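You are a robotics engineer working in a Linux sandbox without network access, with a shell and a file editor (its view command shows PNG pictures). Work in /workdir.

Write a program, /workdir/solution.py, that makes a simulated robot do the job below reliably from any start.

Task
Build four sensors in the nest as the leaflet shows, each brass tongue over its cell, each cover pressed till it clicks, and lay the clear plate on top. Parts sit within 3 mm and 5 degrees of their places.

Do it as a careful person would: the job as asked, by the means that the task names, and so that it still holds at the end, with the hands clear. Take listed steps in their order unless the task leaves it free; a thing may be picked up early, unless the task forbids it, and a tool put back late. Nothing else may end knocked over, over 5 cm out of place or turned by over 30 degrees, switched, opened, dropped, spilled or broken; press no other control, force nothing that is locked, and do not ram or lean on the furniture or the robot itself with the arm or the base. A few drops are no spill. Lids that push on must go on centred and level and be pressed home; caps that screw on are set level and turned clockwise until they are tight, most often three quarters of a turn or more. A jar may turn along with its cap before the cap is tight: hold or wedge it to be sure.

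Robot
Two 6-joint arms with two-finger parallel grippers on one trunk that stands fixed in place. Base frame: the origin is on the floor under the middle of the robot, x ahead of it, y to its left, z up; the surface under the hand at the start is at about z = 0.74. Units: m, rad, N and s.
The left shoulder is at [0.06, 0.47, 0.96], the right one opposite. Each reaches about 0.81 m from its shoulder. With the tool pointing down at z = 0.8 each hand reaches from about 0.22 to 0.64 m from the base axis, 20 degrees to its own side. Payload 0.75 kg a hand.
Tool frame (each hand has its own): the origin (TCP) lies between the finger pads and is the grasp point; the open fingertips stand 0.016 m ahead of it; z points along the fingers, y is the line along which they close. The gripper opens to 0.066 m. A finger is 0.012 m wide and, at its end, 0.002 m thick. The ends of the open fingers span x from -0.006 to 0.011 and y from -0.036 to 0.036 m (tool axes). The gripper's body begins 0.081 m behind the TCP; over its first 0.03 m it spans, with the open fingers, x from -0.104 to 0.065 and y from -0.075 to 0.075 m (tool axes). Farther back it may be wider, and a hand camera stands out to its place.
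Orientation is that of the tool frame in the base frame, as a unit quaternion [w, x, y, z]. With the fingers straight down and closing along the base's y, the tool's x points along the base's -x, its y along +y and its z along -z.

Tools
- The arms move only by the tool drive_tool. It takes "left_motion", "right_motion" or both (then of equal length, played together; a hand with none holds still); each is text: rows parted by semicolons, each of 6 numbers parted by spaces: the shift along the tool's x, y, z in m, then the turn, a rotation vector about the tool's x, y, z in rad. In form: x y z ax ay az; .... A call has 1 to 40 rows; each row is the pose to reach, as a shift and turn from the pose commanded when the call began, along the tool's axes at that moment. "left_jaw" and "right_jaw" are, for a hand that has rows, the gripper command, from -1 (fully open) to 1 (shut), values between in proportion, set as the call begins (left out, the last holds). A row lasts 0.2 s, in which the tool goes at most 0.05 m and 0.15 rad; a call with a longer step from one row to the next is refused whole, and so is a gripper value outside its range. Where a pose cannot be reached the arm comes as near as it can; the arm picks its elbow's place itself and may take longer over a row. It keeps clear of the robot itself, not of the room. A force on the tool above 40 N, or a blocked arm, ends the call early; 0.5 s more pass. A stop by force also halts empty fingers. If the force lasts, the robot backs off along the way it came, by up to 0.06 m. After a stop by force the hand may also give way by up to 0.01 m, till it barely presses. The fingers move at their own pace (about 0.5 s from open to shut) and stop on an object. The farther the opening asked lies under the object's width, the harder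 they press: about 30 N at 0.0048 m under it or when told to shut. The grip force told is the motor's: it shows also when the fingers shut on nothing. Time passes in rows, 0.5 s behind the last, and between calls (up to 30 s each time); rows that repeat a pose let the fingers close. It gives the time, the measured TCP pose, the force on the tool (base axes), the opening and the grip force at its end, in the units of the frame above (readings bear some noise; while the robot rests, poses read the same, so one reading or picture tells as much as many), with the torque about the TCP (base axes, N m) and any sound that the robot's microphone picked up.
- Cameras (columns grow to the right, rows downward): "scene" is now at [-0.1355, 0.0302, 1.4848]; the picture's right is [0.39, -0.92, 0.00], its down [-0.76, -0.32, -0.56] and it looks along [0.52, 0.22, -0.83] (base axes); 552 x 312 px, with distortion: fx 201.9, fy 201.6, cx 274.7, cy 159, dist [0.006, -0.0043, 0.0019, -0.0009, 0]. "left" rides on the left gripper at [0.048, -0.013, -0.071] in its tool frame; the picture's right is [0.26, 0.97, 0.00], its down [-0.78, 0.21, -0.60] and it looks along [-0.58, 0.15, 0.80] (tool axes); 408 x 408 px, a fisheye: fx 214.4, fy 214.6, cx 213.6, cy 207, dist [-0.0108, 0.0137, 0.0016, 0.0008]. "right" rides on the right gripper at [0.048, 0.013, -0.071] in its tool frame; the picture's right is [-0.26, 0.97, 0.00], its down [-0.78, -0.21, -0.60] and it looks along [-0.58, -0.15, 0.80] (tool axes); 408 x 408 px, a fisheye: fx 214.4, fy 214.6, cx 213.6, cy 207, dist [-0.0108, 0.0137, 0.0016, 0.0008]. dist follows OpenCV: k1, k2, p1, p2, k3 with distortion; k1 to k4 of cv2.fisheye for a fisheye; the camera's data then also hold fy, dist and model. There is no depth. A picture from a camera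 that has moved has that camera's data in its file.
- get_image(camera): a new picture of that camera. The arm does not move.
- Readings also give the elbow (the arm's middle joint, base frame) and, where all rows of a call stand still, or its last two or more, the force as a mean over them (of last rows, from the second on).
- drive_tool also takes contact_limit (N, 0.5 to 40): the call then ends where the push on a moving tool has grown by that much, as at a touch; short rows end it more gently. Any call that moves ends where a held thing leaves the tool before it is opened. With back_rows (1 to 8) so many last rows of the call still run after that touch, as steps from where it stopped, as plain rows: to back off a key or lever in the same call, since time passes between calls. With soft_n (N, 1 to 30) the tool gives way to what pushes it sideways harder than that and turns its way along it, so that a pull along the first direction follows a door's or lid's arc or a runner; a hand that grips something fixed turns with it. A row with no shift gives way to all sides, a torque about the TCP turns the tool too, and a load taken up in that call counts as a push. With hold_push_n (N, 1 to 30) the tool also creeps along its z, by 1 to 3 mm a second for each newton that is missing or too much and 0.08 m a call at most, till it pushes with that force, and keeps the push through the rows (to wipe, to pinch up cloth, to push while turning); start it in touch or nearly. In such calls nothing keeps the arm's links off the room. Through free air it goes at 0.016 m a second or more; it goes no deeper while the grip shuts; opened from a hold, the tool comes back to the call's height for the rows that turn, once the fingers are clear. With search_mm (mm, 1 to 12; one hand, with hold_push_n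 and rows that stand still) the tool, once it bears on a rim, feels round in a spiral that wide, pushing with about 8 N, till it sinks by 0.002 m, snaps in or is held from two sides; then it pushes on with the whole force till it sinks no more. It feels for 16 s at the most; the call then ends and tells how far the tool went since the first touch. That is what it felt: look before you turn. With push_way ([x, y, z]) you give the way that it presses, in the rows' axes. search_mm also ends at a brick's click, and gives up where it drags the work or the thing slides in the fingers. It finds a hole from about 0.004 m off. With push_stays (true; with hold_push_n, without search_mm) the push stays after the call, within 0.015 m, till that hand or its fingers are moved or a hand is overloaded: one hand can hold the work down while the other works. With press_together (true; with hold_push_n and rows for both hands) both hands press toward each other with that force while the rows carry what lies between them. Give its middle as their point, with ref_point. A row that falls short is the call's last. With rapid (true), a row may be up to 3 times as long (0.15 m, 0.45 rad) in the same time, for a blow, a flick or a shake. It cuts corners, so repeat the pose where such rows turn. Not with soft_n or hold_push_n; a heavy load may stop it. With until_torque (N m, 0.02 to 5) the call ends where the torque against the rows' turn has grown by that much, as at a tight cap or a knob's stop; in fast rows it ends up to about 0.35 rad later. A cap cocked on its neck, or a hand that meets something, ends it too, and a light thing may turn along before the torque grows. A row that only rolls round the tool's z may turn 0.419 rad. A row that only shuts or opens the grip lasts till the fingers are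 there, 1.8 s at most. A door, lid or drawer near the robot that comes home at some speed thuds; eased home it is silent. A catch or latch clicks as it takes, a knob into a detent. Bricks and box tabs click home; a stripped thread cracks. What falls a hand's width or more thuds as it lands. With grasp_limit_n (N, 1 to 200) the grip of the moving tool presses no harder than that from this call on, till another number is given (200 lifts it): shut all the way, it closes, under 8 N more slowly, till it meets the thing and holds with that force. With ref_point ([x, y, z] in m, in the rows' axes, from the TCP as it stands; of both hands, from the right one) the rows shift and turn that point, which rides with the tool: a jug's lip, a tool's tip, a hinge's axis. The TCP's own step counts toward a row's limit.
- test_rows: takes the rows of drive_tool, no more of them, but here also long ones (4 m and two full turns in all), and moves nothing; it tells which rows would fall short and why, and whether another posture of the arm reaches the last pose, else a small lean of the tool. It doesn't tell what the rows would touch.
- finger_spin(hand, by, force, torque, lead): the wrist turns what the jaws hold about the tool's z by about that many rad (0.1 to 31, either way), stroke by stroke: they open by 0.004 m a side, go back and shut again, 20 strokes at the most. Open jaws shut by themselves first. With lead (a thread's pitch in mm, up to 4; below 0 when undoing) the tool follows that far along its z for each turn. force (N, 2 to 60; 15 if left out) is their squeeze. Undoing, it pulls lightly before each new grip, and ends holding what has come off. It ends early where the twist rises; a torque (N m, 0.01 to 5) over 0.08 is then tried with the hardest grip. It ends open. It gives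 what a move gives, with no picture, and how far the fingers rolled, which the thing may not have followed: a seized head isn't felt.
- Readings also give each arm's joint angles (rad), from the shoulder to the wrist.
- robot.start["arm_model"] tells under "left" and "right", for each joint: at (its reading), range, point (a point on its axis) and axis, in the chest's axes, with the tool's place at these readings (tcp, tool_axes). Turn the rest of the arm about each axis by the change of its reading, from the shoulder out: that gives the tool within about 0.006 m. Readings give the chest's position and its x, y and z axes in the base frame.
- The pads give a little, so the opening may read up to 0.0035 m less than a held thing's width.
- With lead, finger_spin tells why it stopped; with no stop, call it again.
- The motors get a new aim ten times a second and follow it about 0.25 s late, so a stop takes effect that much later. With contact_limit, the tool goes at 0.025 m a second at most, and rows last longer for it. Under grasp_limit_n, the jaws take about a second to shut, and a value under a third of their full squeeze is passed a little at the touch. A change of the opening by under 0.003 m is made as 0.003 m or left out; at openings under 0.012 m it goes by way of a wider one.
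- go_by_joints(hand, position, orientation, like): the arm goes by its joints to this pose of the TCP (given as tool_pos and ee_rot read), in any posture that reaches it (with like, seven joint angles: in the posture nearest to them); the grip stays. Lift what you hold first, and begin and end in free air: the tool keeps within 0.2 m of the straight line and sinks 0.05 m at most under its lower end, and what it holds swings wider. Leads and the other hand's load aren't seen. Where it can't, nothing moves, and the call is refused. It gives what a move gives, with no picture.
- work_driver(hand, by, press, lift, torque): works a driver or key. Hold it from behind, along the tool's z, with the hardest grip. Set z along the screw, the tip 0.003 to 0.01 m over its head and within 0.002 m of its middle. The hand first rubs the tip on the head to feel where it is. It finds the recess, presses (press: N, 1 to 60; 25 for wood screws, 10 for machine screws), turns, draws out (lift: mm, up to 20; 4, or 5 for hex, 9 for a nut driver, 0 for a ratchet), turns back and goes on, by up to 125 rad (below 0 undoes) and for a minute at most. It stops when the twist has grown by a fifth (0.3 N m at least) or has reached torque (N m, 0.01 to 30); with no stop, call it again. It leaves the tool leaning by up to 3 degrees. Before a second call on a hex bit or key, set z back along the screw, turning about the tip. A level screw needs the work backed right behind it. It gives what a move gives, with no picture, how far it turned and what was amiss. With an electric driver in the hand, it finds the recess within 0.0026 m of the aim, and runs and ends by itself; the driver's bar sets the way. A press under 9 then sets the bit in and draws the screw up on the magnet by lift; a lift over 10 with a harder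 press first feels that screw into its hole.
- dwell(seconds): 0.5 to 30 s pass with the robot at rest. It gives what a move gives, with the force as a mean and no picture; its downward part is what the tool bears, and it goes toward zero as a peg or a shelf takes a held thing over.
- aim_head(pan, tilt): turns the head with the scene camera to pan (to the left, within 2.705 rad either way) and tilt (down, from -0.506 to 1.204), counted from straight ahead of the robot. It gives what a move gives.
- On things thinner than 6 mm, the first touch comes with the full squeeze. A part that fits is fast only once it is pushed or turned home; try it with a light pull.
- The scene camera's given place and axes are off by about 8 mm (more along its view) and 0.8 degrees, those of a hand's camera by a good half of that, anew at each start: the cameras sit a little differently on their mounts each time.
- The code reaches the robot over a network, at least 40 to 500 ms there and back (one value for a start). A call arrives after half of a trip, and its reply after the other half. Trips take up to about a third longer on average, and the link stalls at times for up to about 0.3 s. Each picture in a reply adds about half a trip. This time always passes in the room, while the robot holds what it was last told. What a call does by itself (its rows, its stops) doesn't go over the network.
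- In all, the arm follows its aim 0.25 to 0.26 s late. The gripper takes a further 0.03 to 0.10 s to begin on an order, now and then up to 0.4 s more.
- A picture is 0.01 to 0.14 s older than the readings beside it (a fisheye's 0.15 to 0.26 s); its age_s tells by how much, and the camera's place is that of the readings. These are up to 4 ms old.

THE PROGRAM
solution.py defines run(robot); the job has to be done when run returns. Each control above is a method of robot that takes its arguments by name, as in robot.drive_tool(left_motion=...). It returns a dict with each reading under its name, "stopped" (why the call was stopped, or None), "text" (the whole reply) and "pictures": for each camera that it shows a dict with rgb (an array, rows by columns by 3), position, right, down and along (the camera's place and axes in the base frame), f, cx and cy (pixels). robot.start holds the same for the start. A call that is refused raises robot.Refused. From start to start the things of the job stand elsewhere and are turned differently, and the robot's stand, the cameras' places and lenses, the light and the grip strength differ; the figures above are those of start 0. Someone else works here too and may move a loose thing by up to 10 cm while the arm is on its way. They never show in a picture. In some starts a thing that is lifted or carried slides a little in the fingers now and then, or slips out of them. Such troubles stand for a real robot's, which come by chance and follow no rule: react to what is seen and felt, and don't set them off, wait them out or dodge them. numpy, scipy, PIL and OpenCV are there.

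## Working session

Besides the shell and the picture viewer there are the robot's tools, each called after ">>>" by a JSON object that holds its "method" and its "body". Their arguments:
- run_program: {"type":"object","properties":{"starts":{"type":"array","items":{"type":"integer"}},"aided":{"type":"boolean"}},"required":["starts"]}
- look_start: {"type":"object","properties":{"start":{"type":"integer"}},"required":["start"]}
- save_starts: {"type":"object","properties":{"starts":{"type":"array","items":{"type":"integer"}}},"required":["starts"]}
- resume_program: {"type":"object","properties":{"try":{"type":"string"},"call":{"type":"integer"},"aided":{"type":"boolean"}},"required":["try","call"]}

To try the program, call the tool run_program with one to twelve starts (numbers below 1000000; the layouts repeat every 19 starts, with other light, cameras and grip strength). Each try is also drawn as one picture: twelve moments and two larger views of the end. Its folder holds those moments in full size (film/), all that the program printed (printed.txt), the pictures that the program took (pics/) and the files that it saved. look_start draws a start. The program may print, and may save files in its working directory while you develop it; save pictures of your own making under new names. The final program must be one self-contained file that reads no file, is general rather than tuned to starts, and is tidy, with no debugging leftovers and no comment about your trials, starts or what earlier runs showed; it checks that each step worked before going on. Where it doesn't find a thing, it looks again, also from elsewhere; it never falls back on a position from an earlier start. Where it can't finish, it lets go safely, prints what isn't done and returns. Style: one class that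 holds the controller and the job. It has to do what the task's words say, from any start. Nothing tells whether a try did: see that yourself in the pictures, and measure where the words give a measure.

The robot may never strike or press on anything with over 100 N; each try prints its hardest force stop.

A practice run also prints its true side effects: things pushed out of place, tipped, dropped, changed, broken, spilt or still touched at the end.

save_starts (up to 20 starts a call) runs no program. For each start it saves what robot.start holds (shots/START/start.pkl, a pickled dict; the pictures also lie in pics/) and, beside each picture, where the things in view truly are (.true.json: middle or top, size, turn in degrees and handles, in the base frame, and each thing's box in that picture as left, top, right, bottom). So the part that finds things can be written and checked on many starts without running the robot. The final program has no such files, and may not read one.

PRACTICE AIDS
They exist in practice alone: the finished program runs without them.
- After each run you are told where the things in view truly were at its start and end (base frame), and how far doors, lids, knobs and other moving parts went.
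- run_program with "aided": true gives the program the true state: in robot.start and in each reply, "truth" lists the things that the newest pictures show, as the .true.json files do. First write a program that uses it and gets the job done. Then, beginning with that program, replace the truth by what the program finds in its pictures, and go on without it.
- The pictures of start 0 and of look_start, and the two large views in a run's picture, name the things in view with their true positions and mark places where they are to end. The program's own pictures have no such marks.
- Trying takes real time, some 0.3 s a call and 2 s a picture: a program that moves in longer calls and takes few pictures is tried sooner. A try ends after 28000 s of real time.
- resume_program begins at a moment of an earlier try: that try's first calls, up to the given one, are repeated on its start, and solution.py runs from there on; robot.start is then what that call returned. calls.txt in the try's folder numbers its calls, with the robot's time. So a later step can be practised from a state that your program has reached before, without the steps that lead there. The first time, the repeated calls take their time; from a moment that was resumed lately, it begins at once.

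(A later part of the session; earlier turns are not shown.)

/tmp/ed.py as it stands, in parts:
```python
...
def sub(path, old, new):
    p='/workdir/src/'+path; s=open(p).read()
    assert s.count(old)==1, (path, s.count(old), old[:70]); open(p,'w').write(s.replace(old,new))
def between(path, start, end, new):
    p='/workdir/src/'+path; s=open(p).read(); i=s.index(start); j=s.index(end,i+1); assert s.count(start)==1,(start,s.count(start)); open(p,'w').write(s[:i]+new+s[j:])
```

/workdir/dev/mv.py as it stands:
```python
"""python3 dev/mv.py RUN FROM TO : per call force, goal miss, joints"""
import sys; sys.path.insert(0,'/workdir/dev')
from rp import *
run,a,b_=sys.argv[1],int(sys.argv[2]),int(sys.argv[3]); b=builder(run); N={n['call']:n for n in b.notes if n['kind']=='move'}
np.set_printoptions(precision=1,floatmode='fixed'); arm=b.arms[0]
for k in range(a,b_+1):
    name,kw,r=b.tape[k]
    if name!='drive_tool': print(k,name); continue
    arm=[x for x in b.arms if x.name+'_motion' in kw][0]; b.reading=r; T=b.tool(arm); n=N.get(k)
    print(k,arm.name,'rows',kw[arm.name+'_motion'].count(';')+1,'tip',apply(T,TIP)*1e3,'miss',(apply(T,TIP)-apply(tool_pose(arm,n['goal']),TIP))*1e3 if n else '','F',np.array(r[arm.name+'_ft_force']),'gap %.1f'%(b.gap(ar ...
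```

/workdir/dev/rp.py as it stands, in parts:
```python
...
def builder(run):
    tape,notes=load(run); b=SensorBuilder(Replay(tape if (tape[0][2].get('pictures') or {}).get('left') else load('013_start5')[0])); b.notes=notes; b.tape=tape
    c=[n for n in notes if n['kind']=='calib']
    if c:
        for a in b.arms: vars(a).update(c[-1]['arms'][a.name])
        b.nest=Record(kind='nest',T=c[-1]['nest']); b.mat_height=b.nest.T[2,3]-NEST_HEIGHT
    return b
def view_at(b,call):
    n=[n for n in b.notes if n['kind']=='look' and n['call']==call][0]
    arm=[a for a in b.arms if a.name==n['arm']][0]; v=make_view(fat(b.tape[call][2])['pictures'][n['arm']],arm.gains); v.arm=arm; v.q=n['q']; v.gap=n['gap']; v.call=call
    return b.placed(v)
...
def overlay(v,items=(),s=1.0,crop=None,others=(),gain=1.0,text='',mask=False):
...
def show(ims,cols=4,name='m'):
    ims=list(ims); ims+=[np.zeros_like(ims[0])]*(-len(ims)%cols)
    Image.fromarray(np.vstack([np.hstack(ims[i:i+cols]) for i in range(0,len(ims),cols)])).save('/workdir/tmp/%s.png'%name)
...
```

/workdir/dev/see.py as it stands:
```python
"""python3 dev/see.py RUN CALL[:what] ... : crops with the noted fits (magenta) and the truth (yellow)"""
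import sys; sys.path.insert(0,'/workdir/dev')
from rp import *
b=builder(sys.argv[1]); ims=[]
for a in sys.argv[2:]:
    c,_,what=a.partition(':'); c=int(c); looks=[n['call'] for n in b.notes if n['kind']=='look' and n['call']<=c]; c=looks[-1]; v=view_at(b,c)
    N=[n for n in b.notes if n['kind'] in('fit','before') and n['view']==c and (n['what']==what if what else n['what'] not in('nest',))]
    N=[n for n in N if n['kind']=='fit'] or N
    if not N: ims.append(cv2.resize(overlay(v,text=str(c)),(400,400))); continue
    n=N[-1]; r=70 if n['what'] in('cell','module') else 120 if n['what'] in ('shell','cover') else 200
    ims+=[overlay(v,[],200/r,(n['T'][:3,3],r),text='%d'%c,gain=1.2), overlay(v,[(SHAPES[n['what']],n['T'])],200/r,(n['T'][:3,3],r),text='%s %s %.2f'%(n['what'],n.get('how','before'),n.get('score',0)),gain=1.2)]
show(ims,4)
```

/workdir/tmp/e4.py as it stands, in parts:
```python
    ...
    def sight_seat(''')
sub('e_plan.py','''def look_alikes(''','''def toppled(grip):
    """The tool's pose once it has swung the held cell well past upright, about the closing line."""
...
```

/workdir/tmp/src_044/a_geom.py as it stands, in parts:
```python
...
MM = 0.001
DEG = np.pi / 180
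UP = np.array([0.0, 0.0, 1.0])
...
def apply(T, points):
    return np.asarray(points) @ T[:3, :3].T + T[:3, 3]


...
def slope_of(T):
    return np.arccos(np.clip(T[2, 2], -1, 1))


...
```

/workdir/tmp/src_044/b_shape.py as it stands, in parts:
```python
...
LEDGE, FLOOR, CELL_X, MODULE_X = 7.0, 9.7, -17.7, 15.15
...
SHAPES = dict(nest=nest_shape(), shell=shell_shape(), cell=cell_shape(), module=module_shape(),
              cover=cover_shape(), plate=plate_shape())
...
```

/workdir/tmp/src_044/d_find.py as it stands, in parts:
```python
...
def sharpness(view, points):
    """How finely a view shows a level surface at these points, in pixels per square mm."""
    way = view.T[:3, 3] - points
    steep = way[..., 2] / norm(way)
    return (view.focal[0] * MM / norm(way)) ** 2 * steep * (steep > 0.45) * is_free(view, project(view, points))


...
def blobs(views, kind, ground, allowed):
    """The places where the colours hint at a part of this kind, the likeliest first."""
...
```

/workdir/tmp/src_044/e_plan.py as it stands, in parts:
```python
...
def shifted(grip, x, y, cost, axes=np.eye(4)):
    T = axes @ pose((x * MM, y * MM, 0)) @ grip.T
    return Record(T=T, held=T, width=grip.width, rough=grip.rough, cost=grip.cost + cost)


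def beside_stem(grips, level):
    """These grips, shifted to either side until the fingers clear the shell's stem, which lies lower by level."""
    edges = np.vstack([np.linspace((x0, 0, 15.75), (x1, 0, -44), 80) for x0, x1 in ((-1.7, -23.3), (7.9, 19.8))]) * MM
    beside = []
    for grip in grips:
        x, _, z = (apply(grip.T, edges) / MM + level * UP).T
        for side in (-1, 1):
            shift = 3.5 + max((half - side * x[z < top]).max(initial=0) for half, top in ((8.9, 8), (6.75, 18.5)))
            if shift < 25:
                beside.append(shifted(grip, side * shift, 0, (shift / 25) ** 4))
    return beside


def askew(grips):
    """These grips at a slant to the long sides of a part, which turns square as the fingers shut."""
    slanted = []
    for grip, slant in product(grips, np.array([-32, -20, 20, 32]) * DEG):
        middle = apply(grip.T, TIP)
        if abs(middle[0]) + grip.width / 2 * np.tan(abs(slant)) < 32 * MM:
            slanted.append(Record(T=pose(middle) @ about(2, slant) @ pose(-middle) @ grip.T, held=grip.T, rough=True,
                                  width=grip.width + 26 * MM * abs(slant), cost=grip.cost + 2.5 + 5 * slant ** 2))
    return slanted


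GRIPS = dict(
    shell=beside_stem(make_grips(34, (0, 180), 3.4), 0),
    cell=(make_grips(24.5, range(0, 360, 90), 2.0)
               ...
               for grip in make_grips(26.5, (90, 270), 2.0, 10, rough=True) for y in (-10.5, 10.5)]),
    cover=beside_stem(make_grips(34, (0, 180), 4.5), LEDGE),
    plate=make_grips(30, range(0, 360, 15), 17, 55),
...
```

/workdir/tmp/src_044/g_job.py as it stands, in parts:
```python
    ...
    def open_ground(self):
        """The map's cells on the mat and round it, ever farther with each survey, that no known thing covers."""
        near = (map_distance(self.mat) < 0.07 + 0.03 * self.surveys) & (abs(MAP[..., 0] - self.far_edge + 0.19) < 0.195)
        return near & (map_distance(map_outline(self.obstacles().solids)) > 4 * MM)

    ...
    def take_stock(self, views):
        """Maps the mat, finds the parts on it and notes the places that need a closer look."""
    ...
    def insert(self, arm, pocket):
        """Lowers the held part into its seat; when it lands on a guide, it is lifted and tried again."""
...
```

```bash
cd /workdir && grep -E "PLAN|DOWN|LAID|MISHAP|HELDUP|PRESS|SEEK|FOUND|RESURVEY" runs/044_start134/log.txt | awk '/PLAN cover/{c++} c>=1' | grep -vE "cell|module" | cut -c1-150 | head -70
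```

```text
 268 PLAN cover 0 right    lean -29 cost 1.1 [ 398.3 -304.5  748.1] slope 0
 291 HELDUP n=5 [1.7 0.6 0.6 1.6 0.6 2.1]
 301 DOWN? cover False xy [1.8 0.8] z [6.9 5.3 5.9 6.3] TRUE z 5.7..19.7 tilt 2 perch 5.5
 307 HELDUP n=4 [1.0 0.8 1.5 0.9 0.8 1.6]
 307 FOUND shell [436.7  43.0 762.2] yaw -4 slope 0
 307 MISHAP the cover does not go in gaps [66.0 33.3]
 327 LAID shell 0 views 1 score 0.44 excess 0.55 [  0.3   0.3   0.3 -78.8  39.7 -11.9] TRUE z 0.0..24.0 tilt 0
 335 PLAN cover 0 right    lean -29 cost 1.1 [ 380.2 -180.6  748.9] slope 0
 359 DOWN? cover False xy [0.5 1.9] z [2.8 0.5 1.3 2.0] TRUE z 0.7..16.7 tilt 2 perch 0.5
 365 DOWN? cover False xy [1.9 2.6] z [2.6 3.7 3.4 2.9] TRUE z 2.7..15.7 tilt 1 perch 1.5
 375 DOWN? cover False xy [1.7 1.7] z [3.4 3.5 3.3 3.5] TRUE z 2.7..16.7 tilt 2 perch 2.0
 383 DOWN? cover False xy [1.5 1.1] z [3.0 3.0 3.2 2.9] TRUE z 2.7..15.7 tilt 1 perch 2.5
 391 DOWN? cover False xy [1.4 0.7] z [3.5 3.8 3.7 3.6] TRUE z 2.7..16.7 tilt 1 perch 2.5
 397 DOWN? cover False xy [1.6 1.1] z [3.7 3.8 3.7 3.8] TRUE z 2.7..16.7 tilt 1 perch 2.5
 403 DOWN? cover False xy [1.1 0.4] z [4.0 4.3 4.2 4.2] TRUE z 2.7..16.7 tilt 1 perch 2.5
 410 DOWN? cover False xy [1.8 1.1] z [3.5 3.8 3.6 3.7] TRUE z 2.7..16.7 tilt 1 perch 2.5
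 417 DOWN? cover False xy [2.8 0.3] z [2.4 6.0 4.4 3.9] TRUE z 1.7..16.7 tilt 1 perch 2.5
 424 DOWN? cover True xy [0.9 0.9] z [ 2.4 -0.5  0.7  1.2] TRUE z -0.3..14.7 tilt 2 perch 1.0
 428 LAID cover 0 views 1 score 0.63 excess 0.36 [-0.1 -0.2 -1.0  1.8 -1.0 15.4] TRUE z -0.3..12.7 tilt 0
 443 PRESS True
 603 RESURVEY
 633 FOUND plate [589.2 332.6 756.0] yaw 90 slope 4
 633 FOUND cover [ 604.7 -252.3  748.9] yaw 90 slope 1
 633 FOUND cover [ 510.1 -204.2  748.1] yaw 75 slope 3
 633 FOUND cover [ 536.9 -344.1  745.4] yaw 0 slope 27
 698 PLAN cover 2 right    lean -9 cost 0.4 [ 510.1 -204.2  748.1] slope 3
 722 DOWN? cover False xy [2.4 1.2] z [-0.9  0.2 -0.6 -0.1] TRUE z 0.7..13.7 tilt 1 perch 0.0
 731 DOWN? cover False xy [0.5 1.9] z [-1.3 -1.2 -1.2 -1.3] TRUE z -0.3..12.7 tilt 0 perch 0.0
 738 DOWN? cover True xy [0.4 0.1] z [-0.7 -0.7 -0.7 -0.7] TRUE z 0.7..13.7 tilt 1 perch 0.0
 742 LAID cover 2 views 1 score 0.59 excess 0.29 [  0.3  -0.2  -1.7  14.6   9.7 -12.2] TRUE z -0.3..12.7 tilt 0
 756 PRESS True
 756 PLAN cover 3 right    lean -24 cost 0.8 [ 604.7 -252.3  748.9] slope 1
 782 DOWN? cover True xy [0.2 0.7] z [0.8 0.9 0.9 0.7]  perch 0.0
 786 LAID cover 3 views 1 score 0.61 excess 0.22 [ -0.4   0.0  -1.8  14.6 -13.0   5.7] 
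 801 PRESS True
 801 PLAN cover 1 right relay   lean -4 cost 8.0 [ 536.9 -344.1  745.4] slope 27
 801 SEEK cover [ 536.9 -344.1  745.4]
 810 FOUND cover [ 535.4 -343.5  746.3] yaw 0 slope 31
 810 PLAN cover 1 right relay   lean -9 cost 8.4 [ 535.4 -343.5  746.3] slope 31
 830 PLAN cover 1 left    lean -24 cost 1.7 [ 380.4 -128.6  748.9] slope 0
 853 DOWN? cover False xy [0.5 1.8] z [1.1 1.4 1.6 0.8] TRUE z 1.7..14.7 tilt 0 perch 0.0
 859 DOWN? cover True xy [0.0 0.1] z [-1.7 -0.3 -0.9 -1.1] TRUE z -1.3..12.7 tilt 1 perch 0.0
 863 LAID cover 1 views 1 score 0.61 excess 0.13 [-0.2  0.1 -0.8  3.4 13.3 -2.6] TRUE z -0.3..12.7 tilt 0
 877 PRESS True
 877 PLAN plate 0 left    lean -24 cost 0.5 [589.2 332.6 756.0] slope 4
 890 MISHAP stopped in row 5 (left hand): the held thing left the tool gaps [ 0.0 66.0]
 892 SEEK plate [596.1 330.4 889.8]
 900 FOUND plate [594.5 334.4 755.3] yaw 90 slope 0
 900 PLAN plate 0 left    lean -24 cost 0.8 [594.5 334.4 755.3] slope 0
 920 DOWN? plate True xy [0.9 0.3] z [11.0 12.2 11.6 11.5] TRUE z 12.5..46.5 tilt 0 perch 0.0
 925 LAID plate 0 views 1 score 0.59 excess 0.37 [-0.9  0.5 -0.5  3.7  3.6 -1.2] TRUE z 0.5..34.5 tilt 0
```

```bash
cd /workdir && awk '($1>=268 && $1<=365)' runs/044_start134/log.txt | grep -vE " nest " | cut -c1-170 | head -50;  awk '($1>=560 && $1<=700)' runs/044_start134/log.txt | grep -E "PLAN|SEEK|RESURVEY|FOUND|MISHAP" | cut -c1-150; python3 dev/see.py 044_start134 301:cover 365:cover 403:cover 424:cover
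```

```text
 268 LAID module 0 views 2 score 0.58 excess 0.65 [-0.2  1.3  0.8  5.2  2.7 -3.1] TRUE z 0.3..8.3 tilt 0
 268 PLAN cover 0 right    lean -29 cost 1.1 [ 398.3 -304.5  748.1] slope 0
 272 relocate cover 0.77 [  1.0  -0.1   0.1 -15.3  -0.1  -3.0]
 274 relocate cover 0.76 [-0.2 -0.1  0.6 -0.1  1.8  1.7]
 275 home n=1 [-1.3 -2.1 -0.2 -1.3 -2.2 -0.0]
 279 home n=4 [ 1.5  0.8 -0.3  1.5  0.8 -0.4]
 284 held cover 0.63 144 [-0.2  0.1 -0.4 -9.2 78.3 -6.5] gap 33.3 tip [-15.3  -0.3   4.4]
 284 shell 0 0.40 15 [-0.1 -0.5 -3.5]
 286 held cover 0.58 145 [  0.1  -0.1   0.7  -3.8 -20.7  -4.2] gap 33.3 tip [-15.2  -0.2   4.0]
 286 shell 0 0.44 31 [ 0.0 -0.5 -4.7]
 291 HELDUP n=5 [1.7 0.6 0.6 1.6 0.6 2.1]
 299 home n=6 [0.3 1.2 1.0 0.3 1.4 0.3]
 301 held cover 0.59 144 [ 0.1  0.2 -0.8  5.5 16.5  5.3] gap 33.3 tip [-15.4  -0.4   4.6]
 301 shell 0 0.47 58 [ 0.1 -0.5 -6.5]
 301 DOWN? cover False xy [1.8 0.8] z [6.9 5.3 5.9 6.3] TRUE z 5.7..19.7 tilt 2 perch 5.5
 307 HELDUP n=4 [1.0 0.8 1.5 0.9 0.8 1.6]
 307 FOUND shell [436.7  43.0 762.2] yaw -4 slope 0
 307 FOUND cell [419.0  43.9 771.8] yaw -4 slope 0
 307 FOUND module [451.8  41.3 771.9] yaw -4 slope 0
 307 MISHAP the cover does not go in gaps [66.0 33.3]
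 311 held cover 0.77 144 [-0.3  0.0  0.0  2.9  5.0  3.6] gap 33.3 tip [-15.2  -0.3   4.5]
 315 SEEK module [436.7  42.5 771.5]
 325 FOUND upturned module [325.3  74.5 743.3] yaw 178 slope 20
 327 LAID shell 0 views 1 score 0.44 excess 0.55 [  0.3   0.3   0.3 -78.8  39.7 -11.9] TRUE z 0.0..24.0 tilt 0
 327 shell 0 0.44 135 [ 0.4  0.4 -6.1]
 329 LAID cell 0 views 1 score 0.82 excess 0.26 [  0.4  -0.4  -1.3 -15.0  12.2  -5.2] TRUE z 0.3..5.3 tilt 0
 331 LAID cell 0 views 2 score 0.78 excess 0.15 [ 0.2 -0.2 -0.9  9.1 -6.7 -0.3] TRUE z 0.3..5.3 tilt 0
 333 LAID module 0 views 1 score 0.66 excess 0.09 [  0.2   0.2  -0.9 -15.3 -22.2   2.0] TRUE z 0.3..8.3 tilt 0
 335 LAID module 0 views 2 score 0.65 excess 0.15 [ -0.1   0.2  -0.3   6.4 -28.8   7.0] TRUE z 0.3..8.3 tilt 0
 335 PLAN cover 0 right    lean -29 cost 1.1 [ 380.2 -180.6  748.9] slope 0
 339 relocate cover 0.78 [ 0.2 -0.0 -0.9  0.5 -0.2  3.6]
 341 relocate cover 0.76 [-0.1 -0.1  0.4 -0.1  2.3  1.9]
 342 home n=1 [ 0.8 -0.5  1.9  0.8 -0.6  1.7]
 346 home n=4 [ 0.7  0.0 -0.6  0.8  0.1 -0.7]
 351 held cover 0.57 146 [ -0.1   0.0   0.3 -12.5  -1.1 -14.4] gap 33.3 tip [-14.4  -0.3   4.8]
 351 shell 0 0.46 7 [ 0.3  0.4 -4.5]
 353 held cover 0.63 147 [  0.2  -0.2   0.6  -8.9 -29.2  -6.9] gap 33.3 tip [-14.5  -0.2   4.6]
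 353 shell 0 0.52 30 [ 0.3  0.5 -4.5]
 357 home n=3 [-0.2 -0.3 -0.0 -0.2 -0.6 -0.5]
 359 held cover 0.70 146 [-0.2  0.3 -0.8  4.4 27.1  9.3] gap 33.3 tip [-14.5  -0.4   5.0]
 359 shell 0 0.66 58 [ 0.3  0.5 -4.0]
 359 DOWN? cover False xy [0.5 1.9] z [2.8 0.5 1.3 2.0] TRUE z 0.7..16.7 tilt 2 perch 0.5
 363 home n=2 [ 0.3  0.0 -0.0  0.3 -0.0  0.3]
 365 held cover 0.61 147 [-0.1 -0.2  0.3 -4.0 -2.3 -5.6] gap 33.3 tip [-14.3  -0.3   4.7]
 365 shell 0 0.52 40 [ 0.3  0.6 -4.0]
 365 DOWN? cover False xy [1.9 2.6] z [2.6 3.7 3.4 2.9] TRUE z 2.7..15.7 tilt 1 perch 1.5
 565 PLAN module 3 right    lean -24 cost 0.5 [ 441.9 -364.4  740.2] slope 0
 594 PLAN upturned_module None left relay rough  lean -9 cost 14.7 [325.3  74.5 743.3] slope 20
 594 SEEK module [325.3  74.5 743.3]
 603 RESURVEY
 633 FOUND plate [589.2 332.6 756.0] yaw 90 slope 4
 633 FOUND cover [ 604.7 -252.3  748.9] yaw 90 slope 1
 633 FOUND cover [ 510.1 -204.2  748.1] yaw 75 slope 3
 633 FOUND cover [ 536.9 -344.1  745.4] yaw 0 slope 27
 633 FOUND module [ 314.5 -202.7  747.8] yaw -179 slope 52
 633 PLAN module 1 right relay   lean -44 cost 8.8 [ 314.5 -202.7  747.8] slope 52
 633 SEEK module [ 314.5 -202.7  747.8]
 641 FOUND module [ 314.3 -203.6  744.5] yaw 179 slope 52
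 641 PLAN module 1 right relay rough  lean -44 cost 10.7 [ 314.3 -203.6  744.5] slope 52
 660 PLAN module 1 left    lean -34 cost 1.2 [ 390.8 -128.4  748.9] slope 0
 698 PLAN cover 2 right    lean -9 cost 0.4 [ 510.1 -204.2  748.1] slope 3
```

View /workdir/tmp/m.png

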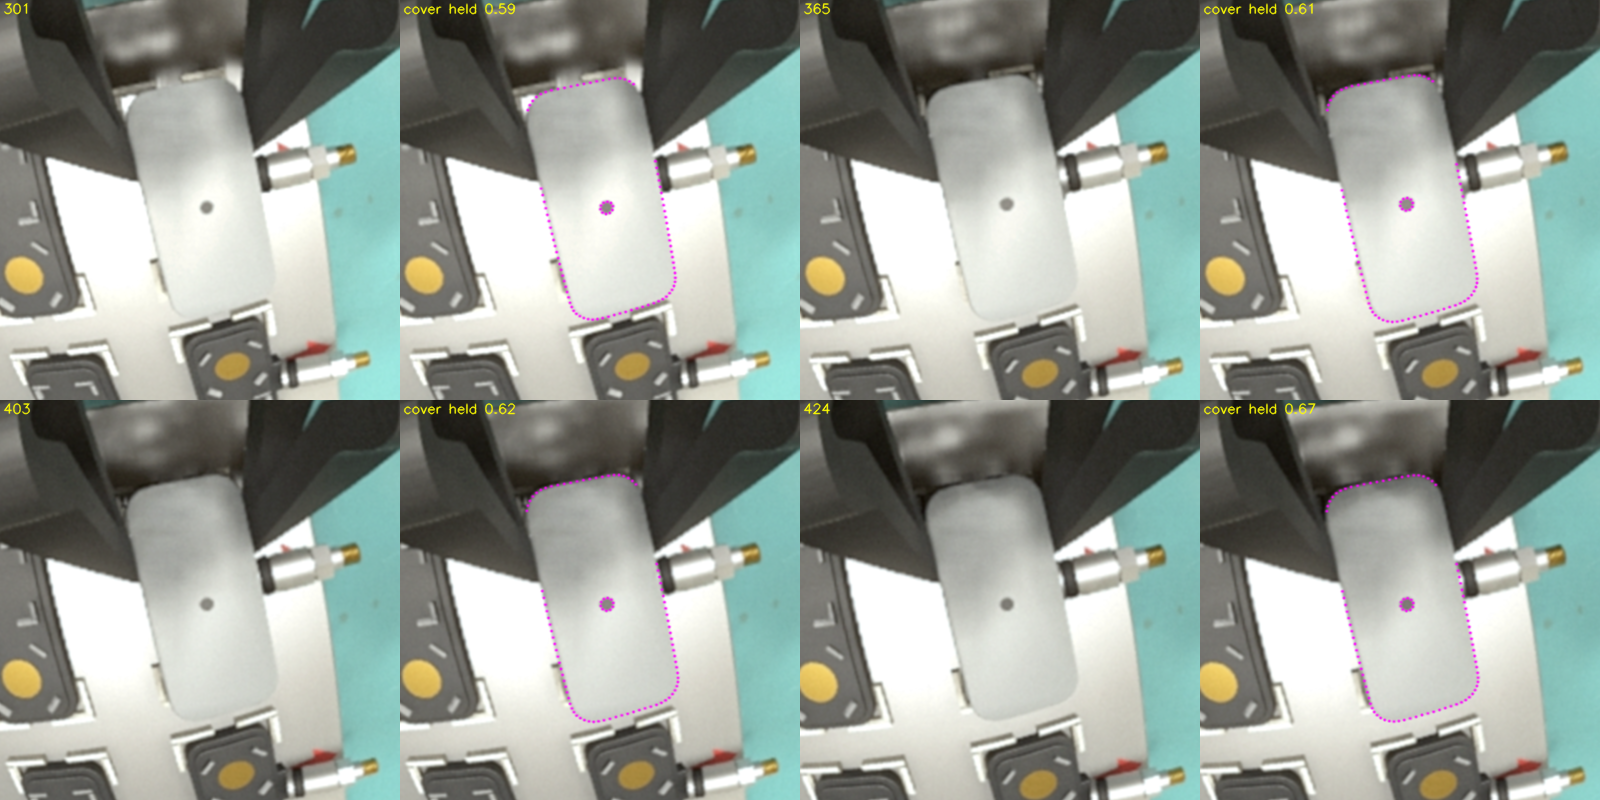

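```bash
cd /workdir && awk '($1<=60)' runs/044_start134/log.txt | grep -E "FOUND|SEEK" | cut -c1-120; awk '($1>=560 && $1<=680)' runs/044_start140/log.txt | grep -E "PLAN|DOWN|LAID|MISHAP|PRESS|shell|SEEK|FOUND" | cut -c1-150 | tail -32; python3 dev/mv.py 044_start140 582 618 | cut -c1-120; grep -n "snap" runs/044_start140/calls.txt | head
```

```text
  53 FOUND plate [587.9 333.2 755.7] yaw 90 slope 0
  53 FOUND shell [380.6 192.7 748.7] yaw -172 slope 0
  53 FOUND shell [334.0 418.2 749.1] yaw -147 slope 0
  53 FOUND shell [446.9 279.0 748.7] yaw -79 slope 0
  53 FOUND shell [327.8 293.6 750.0] yaw -93 slope 0
  53 FOUND cover [ 509.1 -204.6  747.7] yaw 75 slope 1
  53 FOUND cover [ 603.8 -252.1  748.3] yaw 90 slope 1
  53 FOUND cover [ 398.3 -304.5  748.1] yaw 83 slope 0
  53 FOUND cover [ 536.2 -345.4  744.7] yaw 0 slope 25
  53 FOUND module [ 441.9 -364.4  740.2] yaw 94 slope 0
  53 FOUND module [ 330.7 -263.1  751.0] yaw 99 slope 0
  53 FOUND module [319.5  82.8 749.8] yaw -51 slope 0
  53 FOUND cell [ 456.6 -229.3  757.0] yaw 0 slope 0
  53 FOUND cell [ 456.7 -286.7  758.7] yaw 0 slope 0
  53 FOUND cell [ 456.0 -170.9  757.9] yaw -1 slope 0
  53 FOUND cell [ 455.8 -114.1  756.1] yaw 0 slope 0
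  53 SEEK module [331.6  66.2 747.4]
 562 shell 2 0.44 30 [ 0.6 -0.6 -3.0]
 562 DOWN? cover False xy [0.3 2.7] z [-0.2 -1.9 -0.8 -1.3] TRUE z -0.3..12.7 tilt 1 perch 0.0
 572 shell 2 0.45 25 [ 0.8 -0.9 -5.9]
 572 DOWN? cover True xy [1.0 1.1] z [-0.3 -0.4 -0.5 -0.3] TRUE z -0.3..13.7 tilt 1 perch 0.0
 576 LAID cover 2 views 1 score 0.48 excess 1.02 [-0.5  0.2 -0.9  4.2 76.0  7.5] TRUE z -0.3..13.7 tilt 1
 579 LAID cover 2 views 2 score 0.51 excess 0.85 [  1.6   0.2  -0.0  53.1 -15.2   8.8] TRUE z -0.3..13.7 tilt 1
 581 LAID cover 2 views 3 score 0.53 excess 0.79 [  1.5   0.3  -0.4  48.7 -16.3   9.5] TRUE z -0.3..13.7 tilt 1
 618 PRESS False
 618 MISHAP the cover does not sit right gaps [65.8  0.0]
 618 PLAN cover 2 left    lean -9 cost 0.4 [406.1 -14.9 772.7] slope 3
 632 shell 2 0.20 13 [ 0.8 -0.9 -5.9]
 632 FOUND shell [407.8 -14.8 764.2] yaw -166 slope 0
 632 FOUND cell [424.1  -9.9 773.7] yaw -166 slope 0
 632 FOUND module [392.1 -17.4 773.9] yaw -166 slope 0
 632 MISHAP a shell may have been dislodged gaps [33.1  0.0]
 642 LAID shell 2 views 1 score 0.46 excess 0.37 [ 0.4  1.0 -0.1 -1.0  6.8  0.6] TRUE z 0.0..24.0 tilt 0
 642 shell 2 0.46 145 [ 0.5  1.0 -1.5]
 644 LAID cell 2 views 1 score 0.82 excess 0.13 [  0.1   0.3  -1.5 -32.9  -1.2   4.4] TRUE z 0.3..5.3 tilt 0
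 646 LAID cell 2 views 2 score 0.78 excess 0.15 [  0.2   0.3  -1.6 -21.6  -5.2   1.3] TRUE z 0.3..5.3 tilt 0
 649 LAID module 2 views 1 score 0.65 excess 0.38 [-0.4 -0.7 -1.6  1.1  2.3 -7.0] TRUE z 0.3..8.3 tilt 0
 651 LAID module 2 views 2 score 0.65 excess 0.24 [-0.3 -0.4 -1.2  3.9 -8.5 -6.3] TRUE z 0.3..8.3 tilt 0
 651 PLAN cover 1 left    lean -9 cost 0.3 [410.7 213.1 748.6] slope 0
 665 shell 1 0.54 58 [-0.4  0.1  0.4]
 667 shell 1 0.51 45 [-0.4  0.1  2.0]
 673 shell 1 0.43 52 [-0.3  0.3  3.4]
 673 DOWN? cover True xy [0.2 0.3] z [-0.3  0.1  0.1 -0.3] TRUE z -0.3..12.7 tilt 1 perch 0.0
 677 LAID cover 1 views 1 score 0.62 excess 0.31 [  0.0  -0.1  -0.3   2.8 -23.0   0.3] TRUE z -0.3..12.7 tilt 0
582 right rows 27 tip [408.3 -13.1 823.5] miss [-0.5 -0.9  1.0] F [-11.2 -14.2  -0.1] gap 0.0 q [0.92 0.90 0.87 0.00 1.3
583 right rows 2 tip [408.9 -12.7 812.2] miss [ 0.1 -0.6  2.0] F [2.1 1.4 3.3] gap 0.0 q [ 0.92  0.92  0.88  0.00  1.29 
584 get_image
585 right rows 3 tip [409.5 -12.3 797.8] miss [ 0.9 -1.4  1.2] F [2.0 1.4 3.1] gap 0.0 q [ 0.92  0.94  0.88 -0.00  1.27 
586 right rows 5 tip [407.5 -10.7 791.8] miss [-0.2 -1.1  0.3] F [ 1.0 -1.0  2.6] gap 0.0 q [ 0.92  0.95  0.89 -0.00  1.
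587 right rows 2 tip [407.1 -11.0 790.4] miss [-1.3 -1.3  0.2] F [ 0.7 -2.4  3.0] gap 0.0 q [ 0.92  0.95  0.89 -0.00  1.
588 right rows 3 tip [407.4 -10.4 786.9] miss [-1.0 -0.6  1.8] F [-1.2 -3.9  3.1] gap 0.0 q [ 0.92  0.95  0.89 -0.00  1.
589 right rows 3 tip [407.2  -9.9 786.0] miss  F [ 2.0  1.7 11.2] gap 0.0 q [0.92 0.96 0.89 0.00 1.24 0.01] str 0.569 
590 right rows 3 tip [407.2  -9.9 785.7] miss  F [ 5.8  8.1 16.8] gap 0.0 q [0.92 0.96 0.89 0.00 1.24 0.01] str 0.569 
591 right rows 3 tip [407.2  -9.9 785.7] miss  F [-2.6 -1.9 19.6] gap 0.0 q [0.92 0.96 0.89 0.00 1.24 0.01] str 0.569 
592 right rows 3 tip [407.3 -10.0 785.6] miss  F [-4.8 -7.8 21.1] gap 0.0 q [0.92 0.96 0.89 0.00 1.24 0.01] str 0.570 
593 right rows 3 tip [407.3 -10.1 785.6] miss  F [-4.8 -8.2 23.8] gap 0.0 q [0.92 0.96 0.89 0.00 1.24 0.01] str 0.570 
594 right rows 3 tip [407.3 -10.1 785.5] miss  F [-0.4 -1.6 26.9] gap 0.0 q [0.92 0.96 0.89 0.00 1.24 0.01] str 0.570 
595 right rows 3 tip [407.1 -10.2 785.4] miss  F [-6.5 -9.8 29.6] gap 0.0 q [0.92 0.96 0.89 0.00 1.24 0.00] str 0.570 
596 right rows 3 tip [407.2 -10.3 785.3] miss  F [ 0.2 -1.0 33.0] gap 0.0 q [0.92 0.96 0.89 0.00 1.24 0.00] str 0.569 
597 right rows 3 tip [407.1 -10.2 785.3] miss  F [-5.7 -8.9 34.2] gap 0.0 q [0.92 0.96 0.89 0.00 1.24 0.00] str 0.570 
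598 right rows 3 tip [407.5  -9.5 786.3] miss  F [ -9.9 -14.7   4.0] gap 0.0 q [ 0.93  0.96  0.88 -0.00  1.25  0.00] str
599 right rows 5 tip [407.2  -9.0 814.1] miss [-1.2  0.7 -1.0] F [ 0.5 -0.5 -5.2] gap 0.0 q [0.92 0.92 0.86 0.00 1.30 0.
600 right rows 2 tip [407.1  -8.9 822.5] miss [-1.3  0.8 -0.1] F [ 2.7  3.1 -3.5] gap 0.0 q [0.92 0.91 0.85 0.00 1.32 0.
601 right rows 2 tip [406.6  -9.7 822.7] miss [-1.9  1.3  0.2] F [-0.6  1.3  1.9] gap 0.0 q [0.93 0.91 0.86 0.00 1.32 0.
602 right rows 2 tip [406.8 -10.2 812.3] miss [-1.8  0.8  0.8] F [-0.2  0.9  2.2] gap 0.0 q [ 0.92  0.93  0.86  0.00  1.
603 get_image
604 right rows 3 tip [407.3 -10.0 797.7] miss [-1.1  0.9  1.1] F [0.3 0.8 2.3] gap 0.0 q [ 0.92  0.94  0.88 -0.00  1.27 
605 right rows 5 tip [406.8 -11.5 792.1] miss [-2.7  0.5  0.5] F [-2.6 -2.5  1.1] gap 0.0 q [ 0.92  0.95  0.88 -0.00  1.
606 right rows 3 tip [408.4 -11.1 790.2] miss [-2.1  0.5  0.2] F [1.9 2.5 2.9] gap 0.0 q [ 0.92  0.95  0.88 -0.01  1.26 
607 right rows 3 tip [408.7 -10.9 787.1] miss [-1.9  0.7  2.0] F [1.4 1.9 5.4] gap 0.0 q [ 0.92  0.96  0.89 -0.01  1.24 
608 right rows 3 tip [408.4 -11.2 786.1] miss  F [-5.7 -7.7 11.1] gap 0.0 q [ 0.92  0.96  0.89 -0.01  1.24 -0.00] str 0.
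609 right rows 3 tip [408.4 -11.3 786.0] miss  F [ 1.9  2.7 16.3] gap 0.0 q [ 0.92  0.96  0.89 -0.01  1.25 -0.00] str 0.
610 right rows 3 tip [408.4 -11.4 785.9] miss  F [ 6.3  8.5 19.7] gap 0.0 q [ 0.92  0.96  0.89 -0.01  1.24  0.01] str 0.
611 right rows 3 tip [408.4 -11.4 785.8] miss  F [ 9.2 11.7 22.6] gap 0.0 q [ 0.92  0.96  0.90 -0.01  1.24  0.01] str 0.
612 right rows 3 tip [408.4 -11.5 785.9] miss  F [-4.4 -5.9 22.4] gap 0.0 q [ 0.92  0.96  0.89 -0.01  1.24  0.01] str 0.
613 right rows 3 tip [408.5 -11.4 785.6] miss  F [ 9.4 13.9 30.1] gap 0.0 q [ 0.92  0.96  0.90 -0.01  1.24  0.01] str 0.
614 right rows 3 tip [408.4 -11.6 785.8] miss  F [-4.9 -7.5 28.7] gap 0.0 q [ 0.92  0.96  0.89 -0.01  1.24  0.01] str 0.
615 right rows 3 tip [408.4 -11.6 785.7] miss  F [ 2.5  5.0 32.7] gap 0.0 q [ 0.92  0.96  0.89 -0.01  1.24  0.01] str 0.
616 right rows 3 tip [408.4 -11.7 785.7] miss  F [-2.5 -4.4 34.3] gap 0.0 q [ 0.92  0.96  0.90 -0.01  1.24  0.01] str 0.
617 right rows 3 tip [408.3 -11.6 786.2] miss  F [-1.8 -1.1  5.7] gap 0.0 q [ 0.92  0.96  0.89 -0.01  1.25  0.00] str 0.
618 right rows 5 tip [408.6 -10.8 813.2] miss [-2.0  0.8 -1.8] F [-0.1  0.0 -5.4] gap 0.0 q [ 0.93  0.93  0.84 -0.01  1.
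```

```bash
cd /workdir && python3 - <<'EOF'
import sys; sys.path.insert(0,'dev')
from ed import *
between('e_plan.py','def beside_stem(grips, level):','def askew','''def beside_stem(grips, level, margin):
    """These grips, shifted to either side until the fingers clear the shell's stem, which lies lower by level."""
    edges = np.vstack([np.linspace((x0, 0, 15.75), (x1, 0, -44), 80) for x0, x1 in ((-1.7, -23.3), (7.9, 19.8))]) * MM
    beside = []
    for grip in grips:
        x, _, z = (apply(grip.T, edges) / MM + level * UP).T
        for side in (-1, 1):
            shift = max((half - side * x[z < top]).max(initial=0) for half, top in ((8.9, 8), (6.75, 18.5)))
            if shift < 21.5:
                beside.append(shifted(grip, side * min(shift + margin, 25), 0, ((shift + 3.5) / 25) ** 4))
    return beside


''')
sub('e_plan.py','(0, 180), 3.4), 0),','(0, 180), 3.4), 0, 3.5),')
sub('e_plan.py','(0, 180), 4.5), LEDGE),','(0, 180), 4.5), LEDGE, 5.5),')
EOF
python3 dev/build.py dev/hooks.py
cat > dev/tsv.py <<'EOF'
"""python3 dev/tsv.py RUN kind : fits of a kind in the first survey"""
import sys; sys.path.insert(0,'/workdir/dev')
from rp import *
run,kind=sys.argv[1:3]
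b=builder(run); c=[n for n in b.notes if n['kind']=='calib'][-1]['call']
V=[view_at(b,n['call']) for n in b.notes if n['kind']=='look' and n['call']<=c]
old=b.fits_on_ground; ims=[]
def f(views,k):
    F=old(views,k)
    if k==kind:
        for r in sorted(F,key=lambda r:-r.score)[:12]:
            sh=[float(sharpness(v,r.T[None,:3,3])[0]) for v in V]
            print('%.2f %d'%(r.score,r.amount),np.round(r.T[:3,3]*1e3),'slope %d'%(slope_of(r.T)/DEG))
            ims.append(overlay(V[int(np.argmax(sh))],[(SHAPES[k],r.T)],4,(r.T[:3,3],32),text='%.2f'%r.score,gain=1.3))
        print('blobs',[np.round(p[:2]*1e3).tolist() for p in blobs(views,k,b.mat_height,b.open_ground())])
        if len(sys.argv)>3:
            p=np.array(list(map(float,sys.argv[3].split(','))))/1e3; sh=[float(sharpness(v,p[None])[0]) for v in V]
            for i in np.argsort(sh)[::-1][:4]: ims.append(overlay(V[i],[],4,(p,32),text='sharp %.2f'%sh[i],gain=1.3))
    return F
b.fits_on_ground=f; b.take_stock(V); show(ims,4)
EOF
python3 dev/tsv.py 044_start134 module 314,-203,752
```

```text
2201 lines
0.43 160 [ 442. -364.  740.] slope 0
0.42 159 [ 331. -263.  751.] slope 0
0.39 157 [ 331. -263.  751.] slope 1
0.37 168 [319.  83. 750.] slope 0
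0.21 107 [332.  66. 747.] slope 62
0.19 121 [ 317. -202.  750.] slope 53
0.13 195 [326.  32. 749.] slope 0
0.13 129 [325.  35. 752.] slope 60
0.12 193 [326.  10. 748.] slope 0
0.10 103 [ 456. -171.  767.] slope 62
0.09 184 [329.  10. 749.] slope 21
0.09 171 [ 458. -231.  753.] slope 0
blobs [[438.0, -364.0], [320.0, 82.0], [330.0, -266.0], [312.0, -204.0], [456.0, -230.0], [454.0, -170.0], [328.0, 8.0], [458.0, -288.0], [456.0, -116.0], [328.0, 38.0]]
```

```bash
cd /workdir && ls && ls src dev | head -80 && wc -l src/*.py
```

```text
dev
pics
runs
shots
solution.py
src
start0
tmp
dev:
base.py
build.py
bun.py
core.py
downs.py
drift.py
ed.py
hooks.py
laid.py
leans.py
leans2.py
lint.py
mdl.py
mont.py
mv.py
printdata.py
reach.py
reloc_stats.py
resume.py
rp.py
same.py
see.py
seekdata.py
seekeval.py
sum.py
survey_stats.py
t1.py
t2.py
t3.py
t4.py
t5.py
t6.py
t7.py
t8.py
t9.py
tamount.py
tcast.py
tfind.py
tflips.py
tfp.py
thome.py
tilted.py
tlean.py
tlean2.py
tmap.py
tmiss.py
tnest.py
tplan.py
tplans.py
tplate.py
treloc.py
tseek.py
tshove.py
tsurvey.py
tsv.py
ttruth.py
tup.py
twhy.py
v1.py
v10.py
v11.py
v12.py
v13.py
v14.py
v15.py
v16.py
v17.py
v18.py
v19.py
v2.py
v20.py
v21.py
v22.py
v23.py
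v24.py
v25.py
v26.py
v27.py
v28.py
   148 src/a_geom.py
   183 src/b_shape.py
   208 src/c_vis.py
   230 src/d_find.py
   230 src/e_plan.py
   318 src/f_ctl.py
   784 src/g_job.py
  2101 total
```

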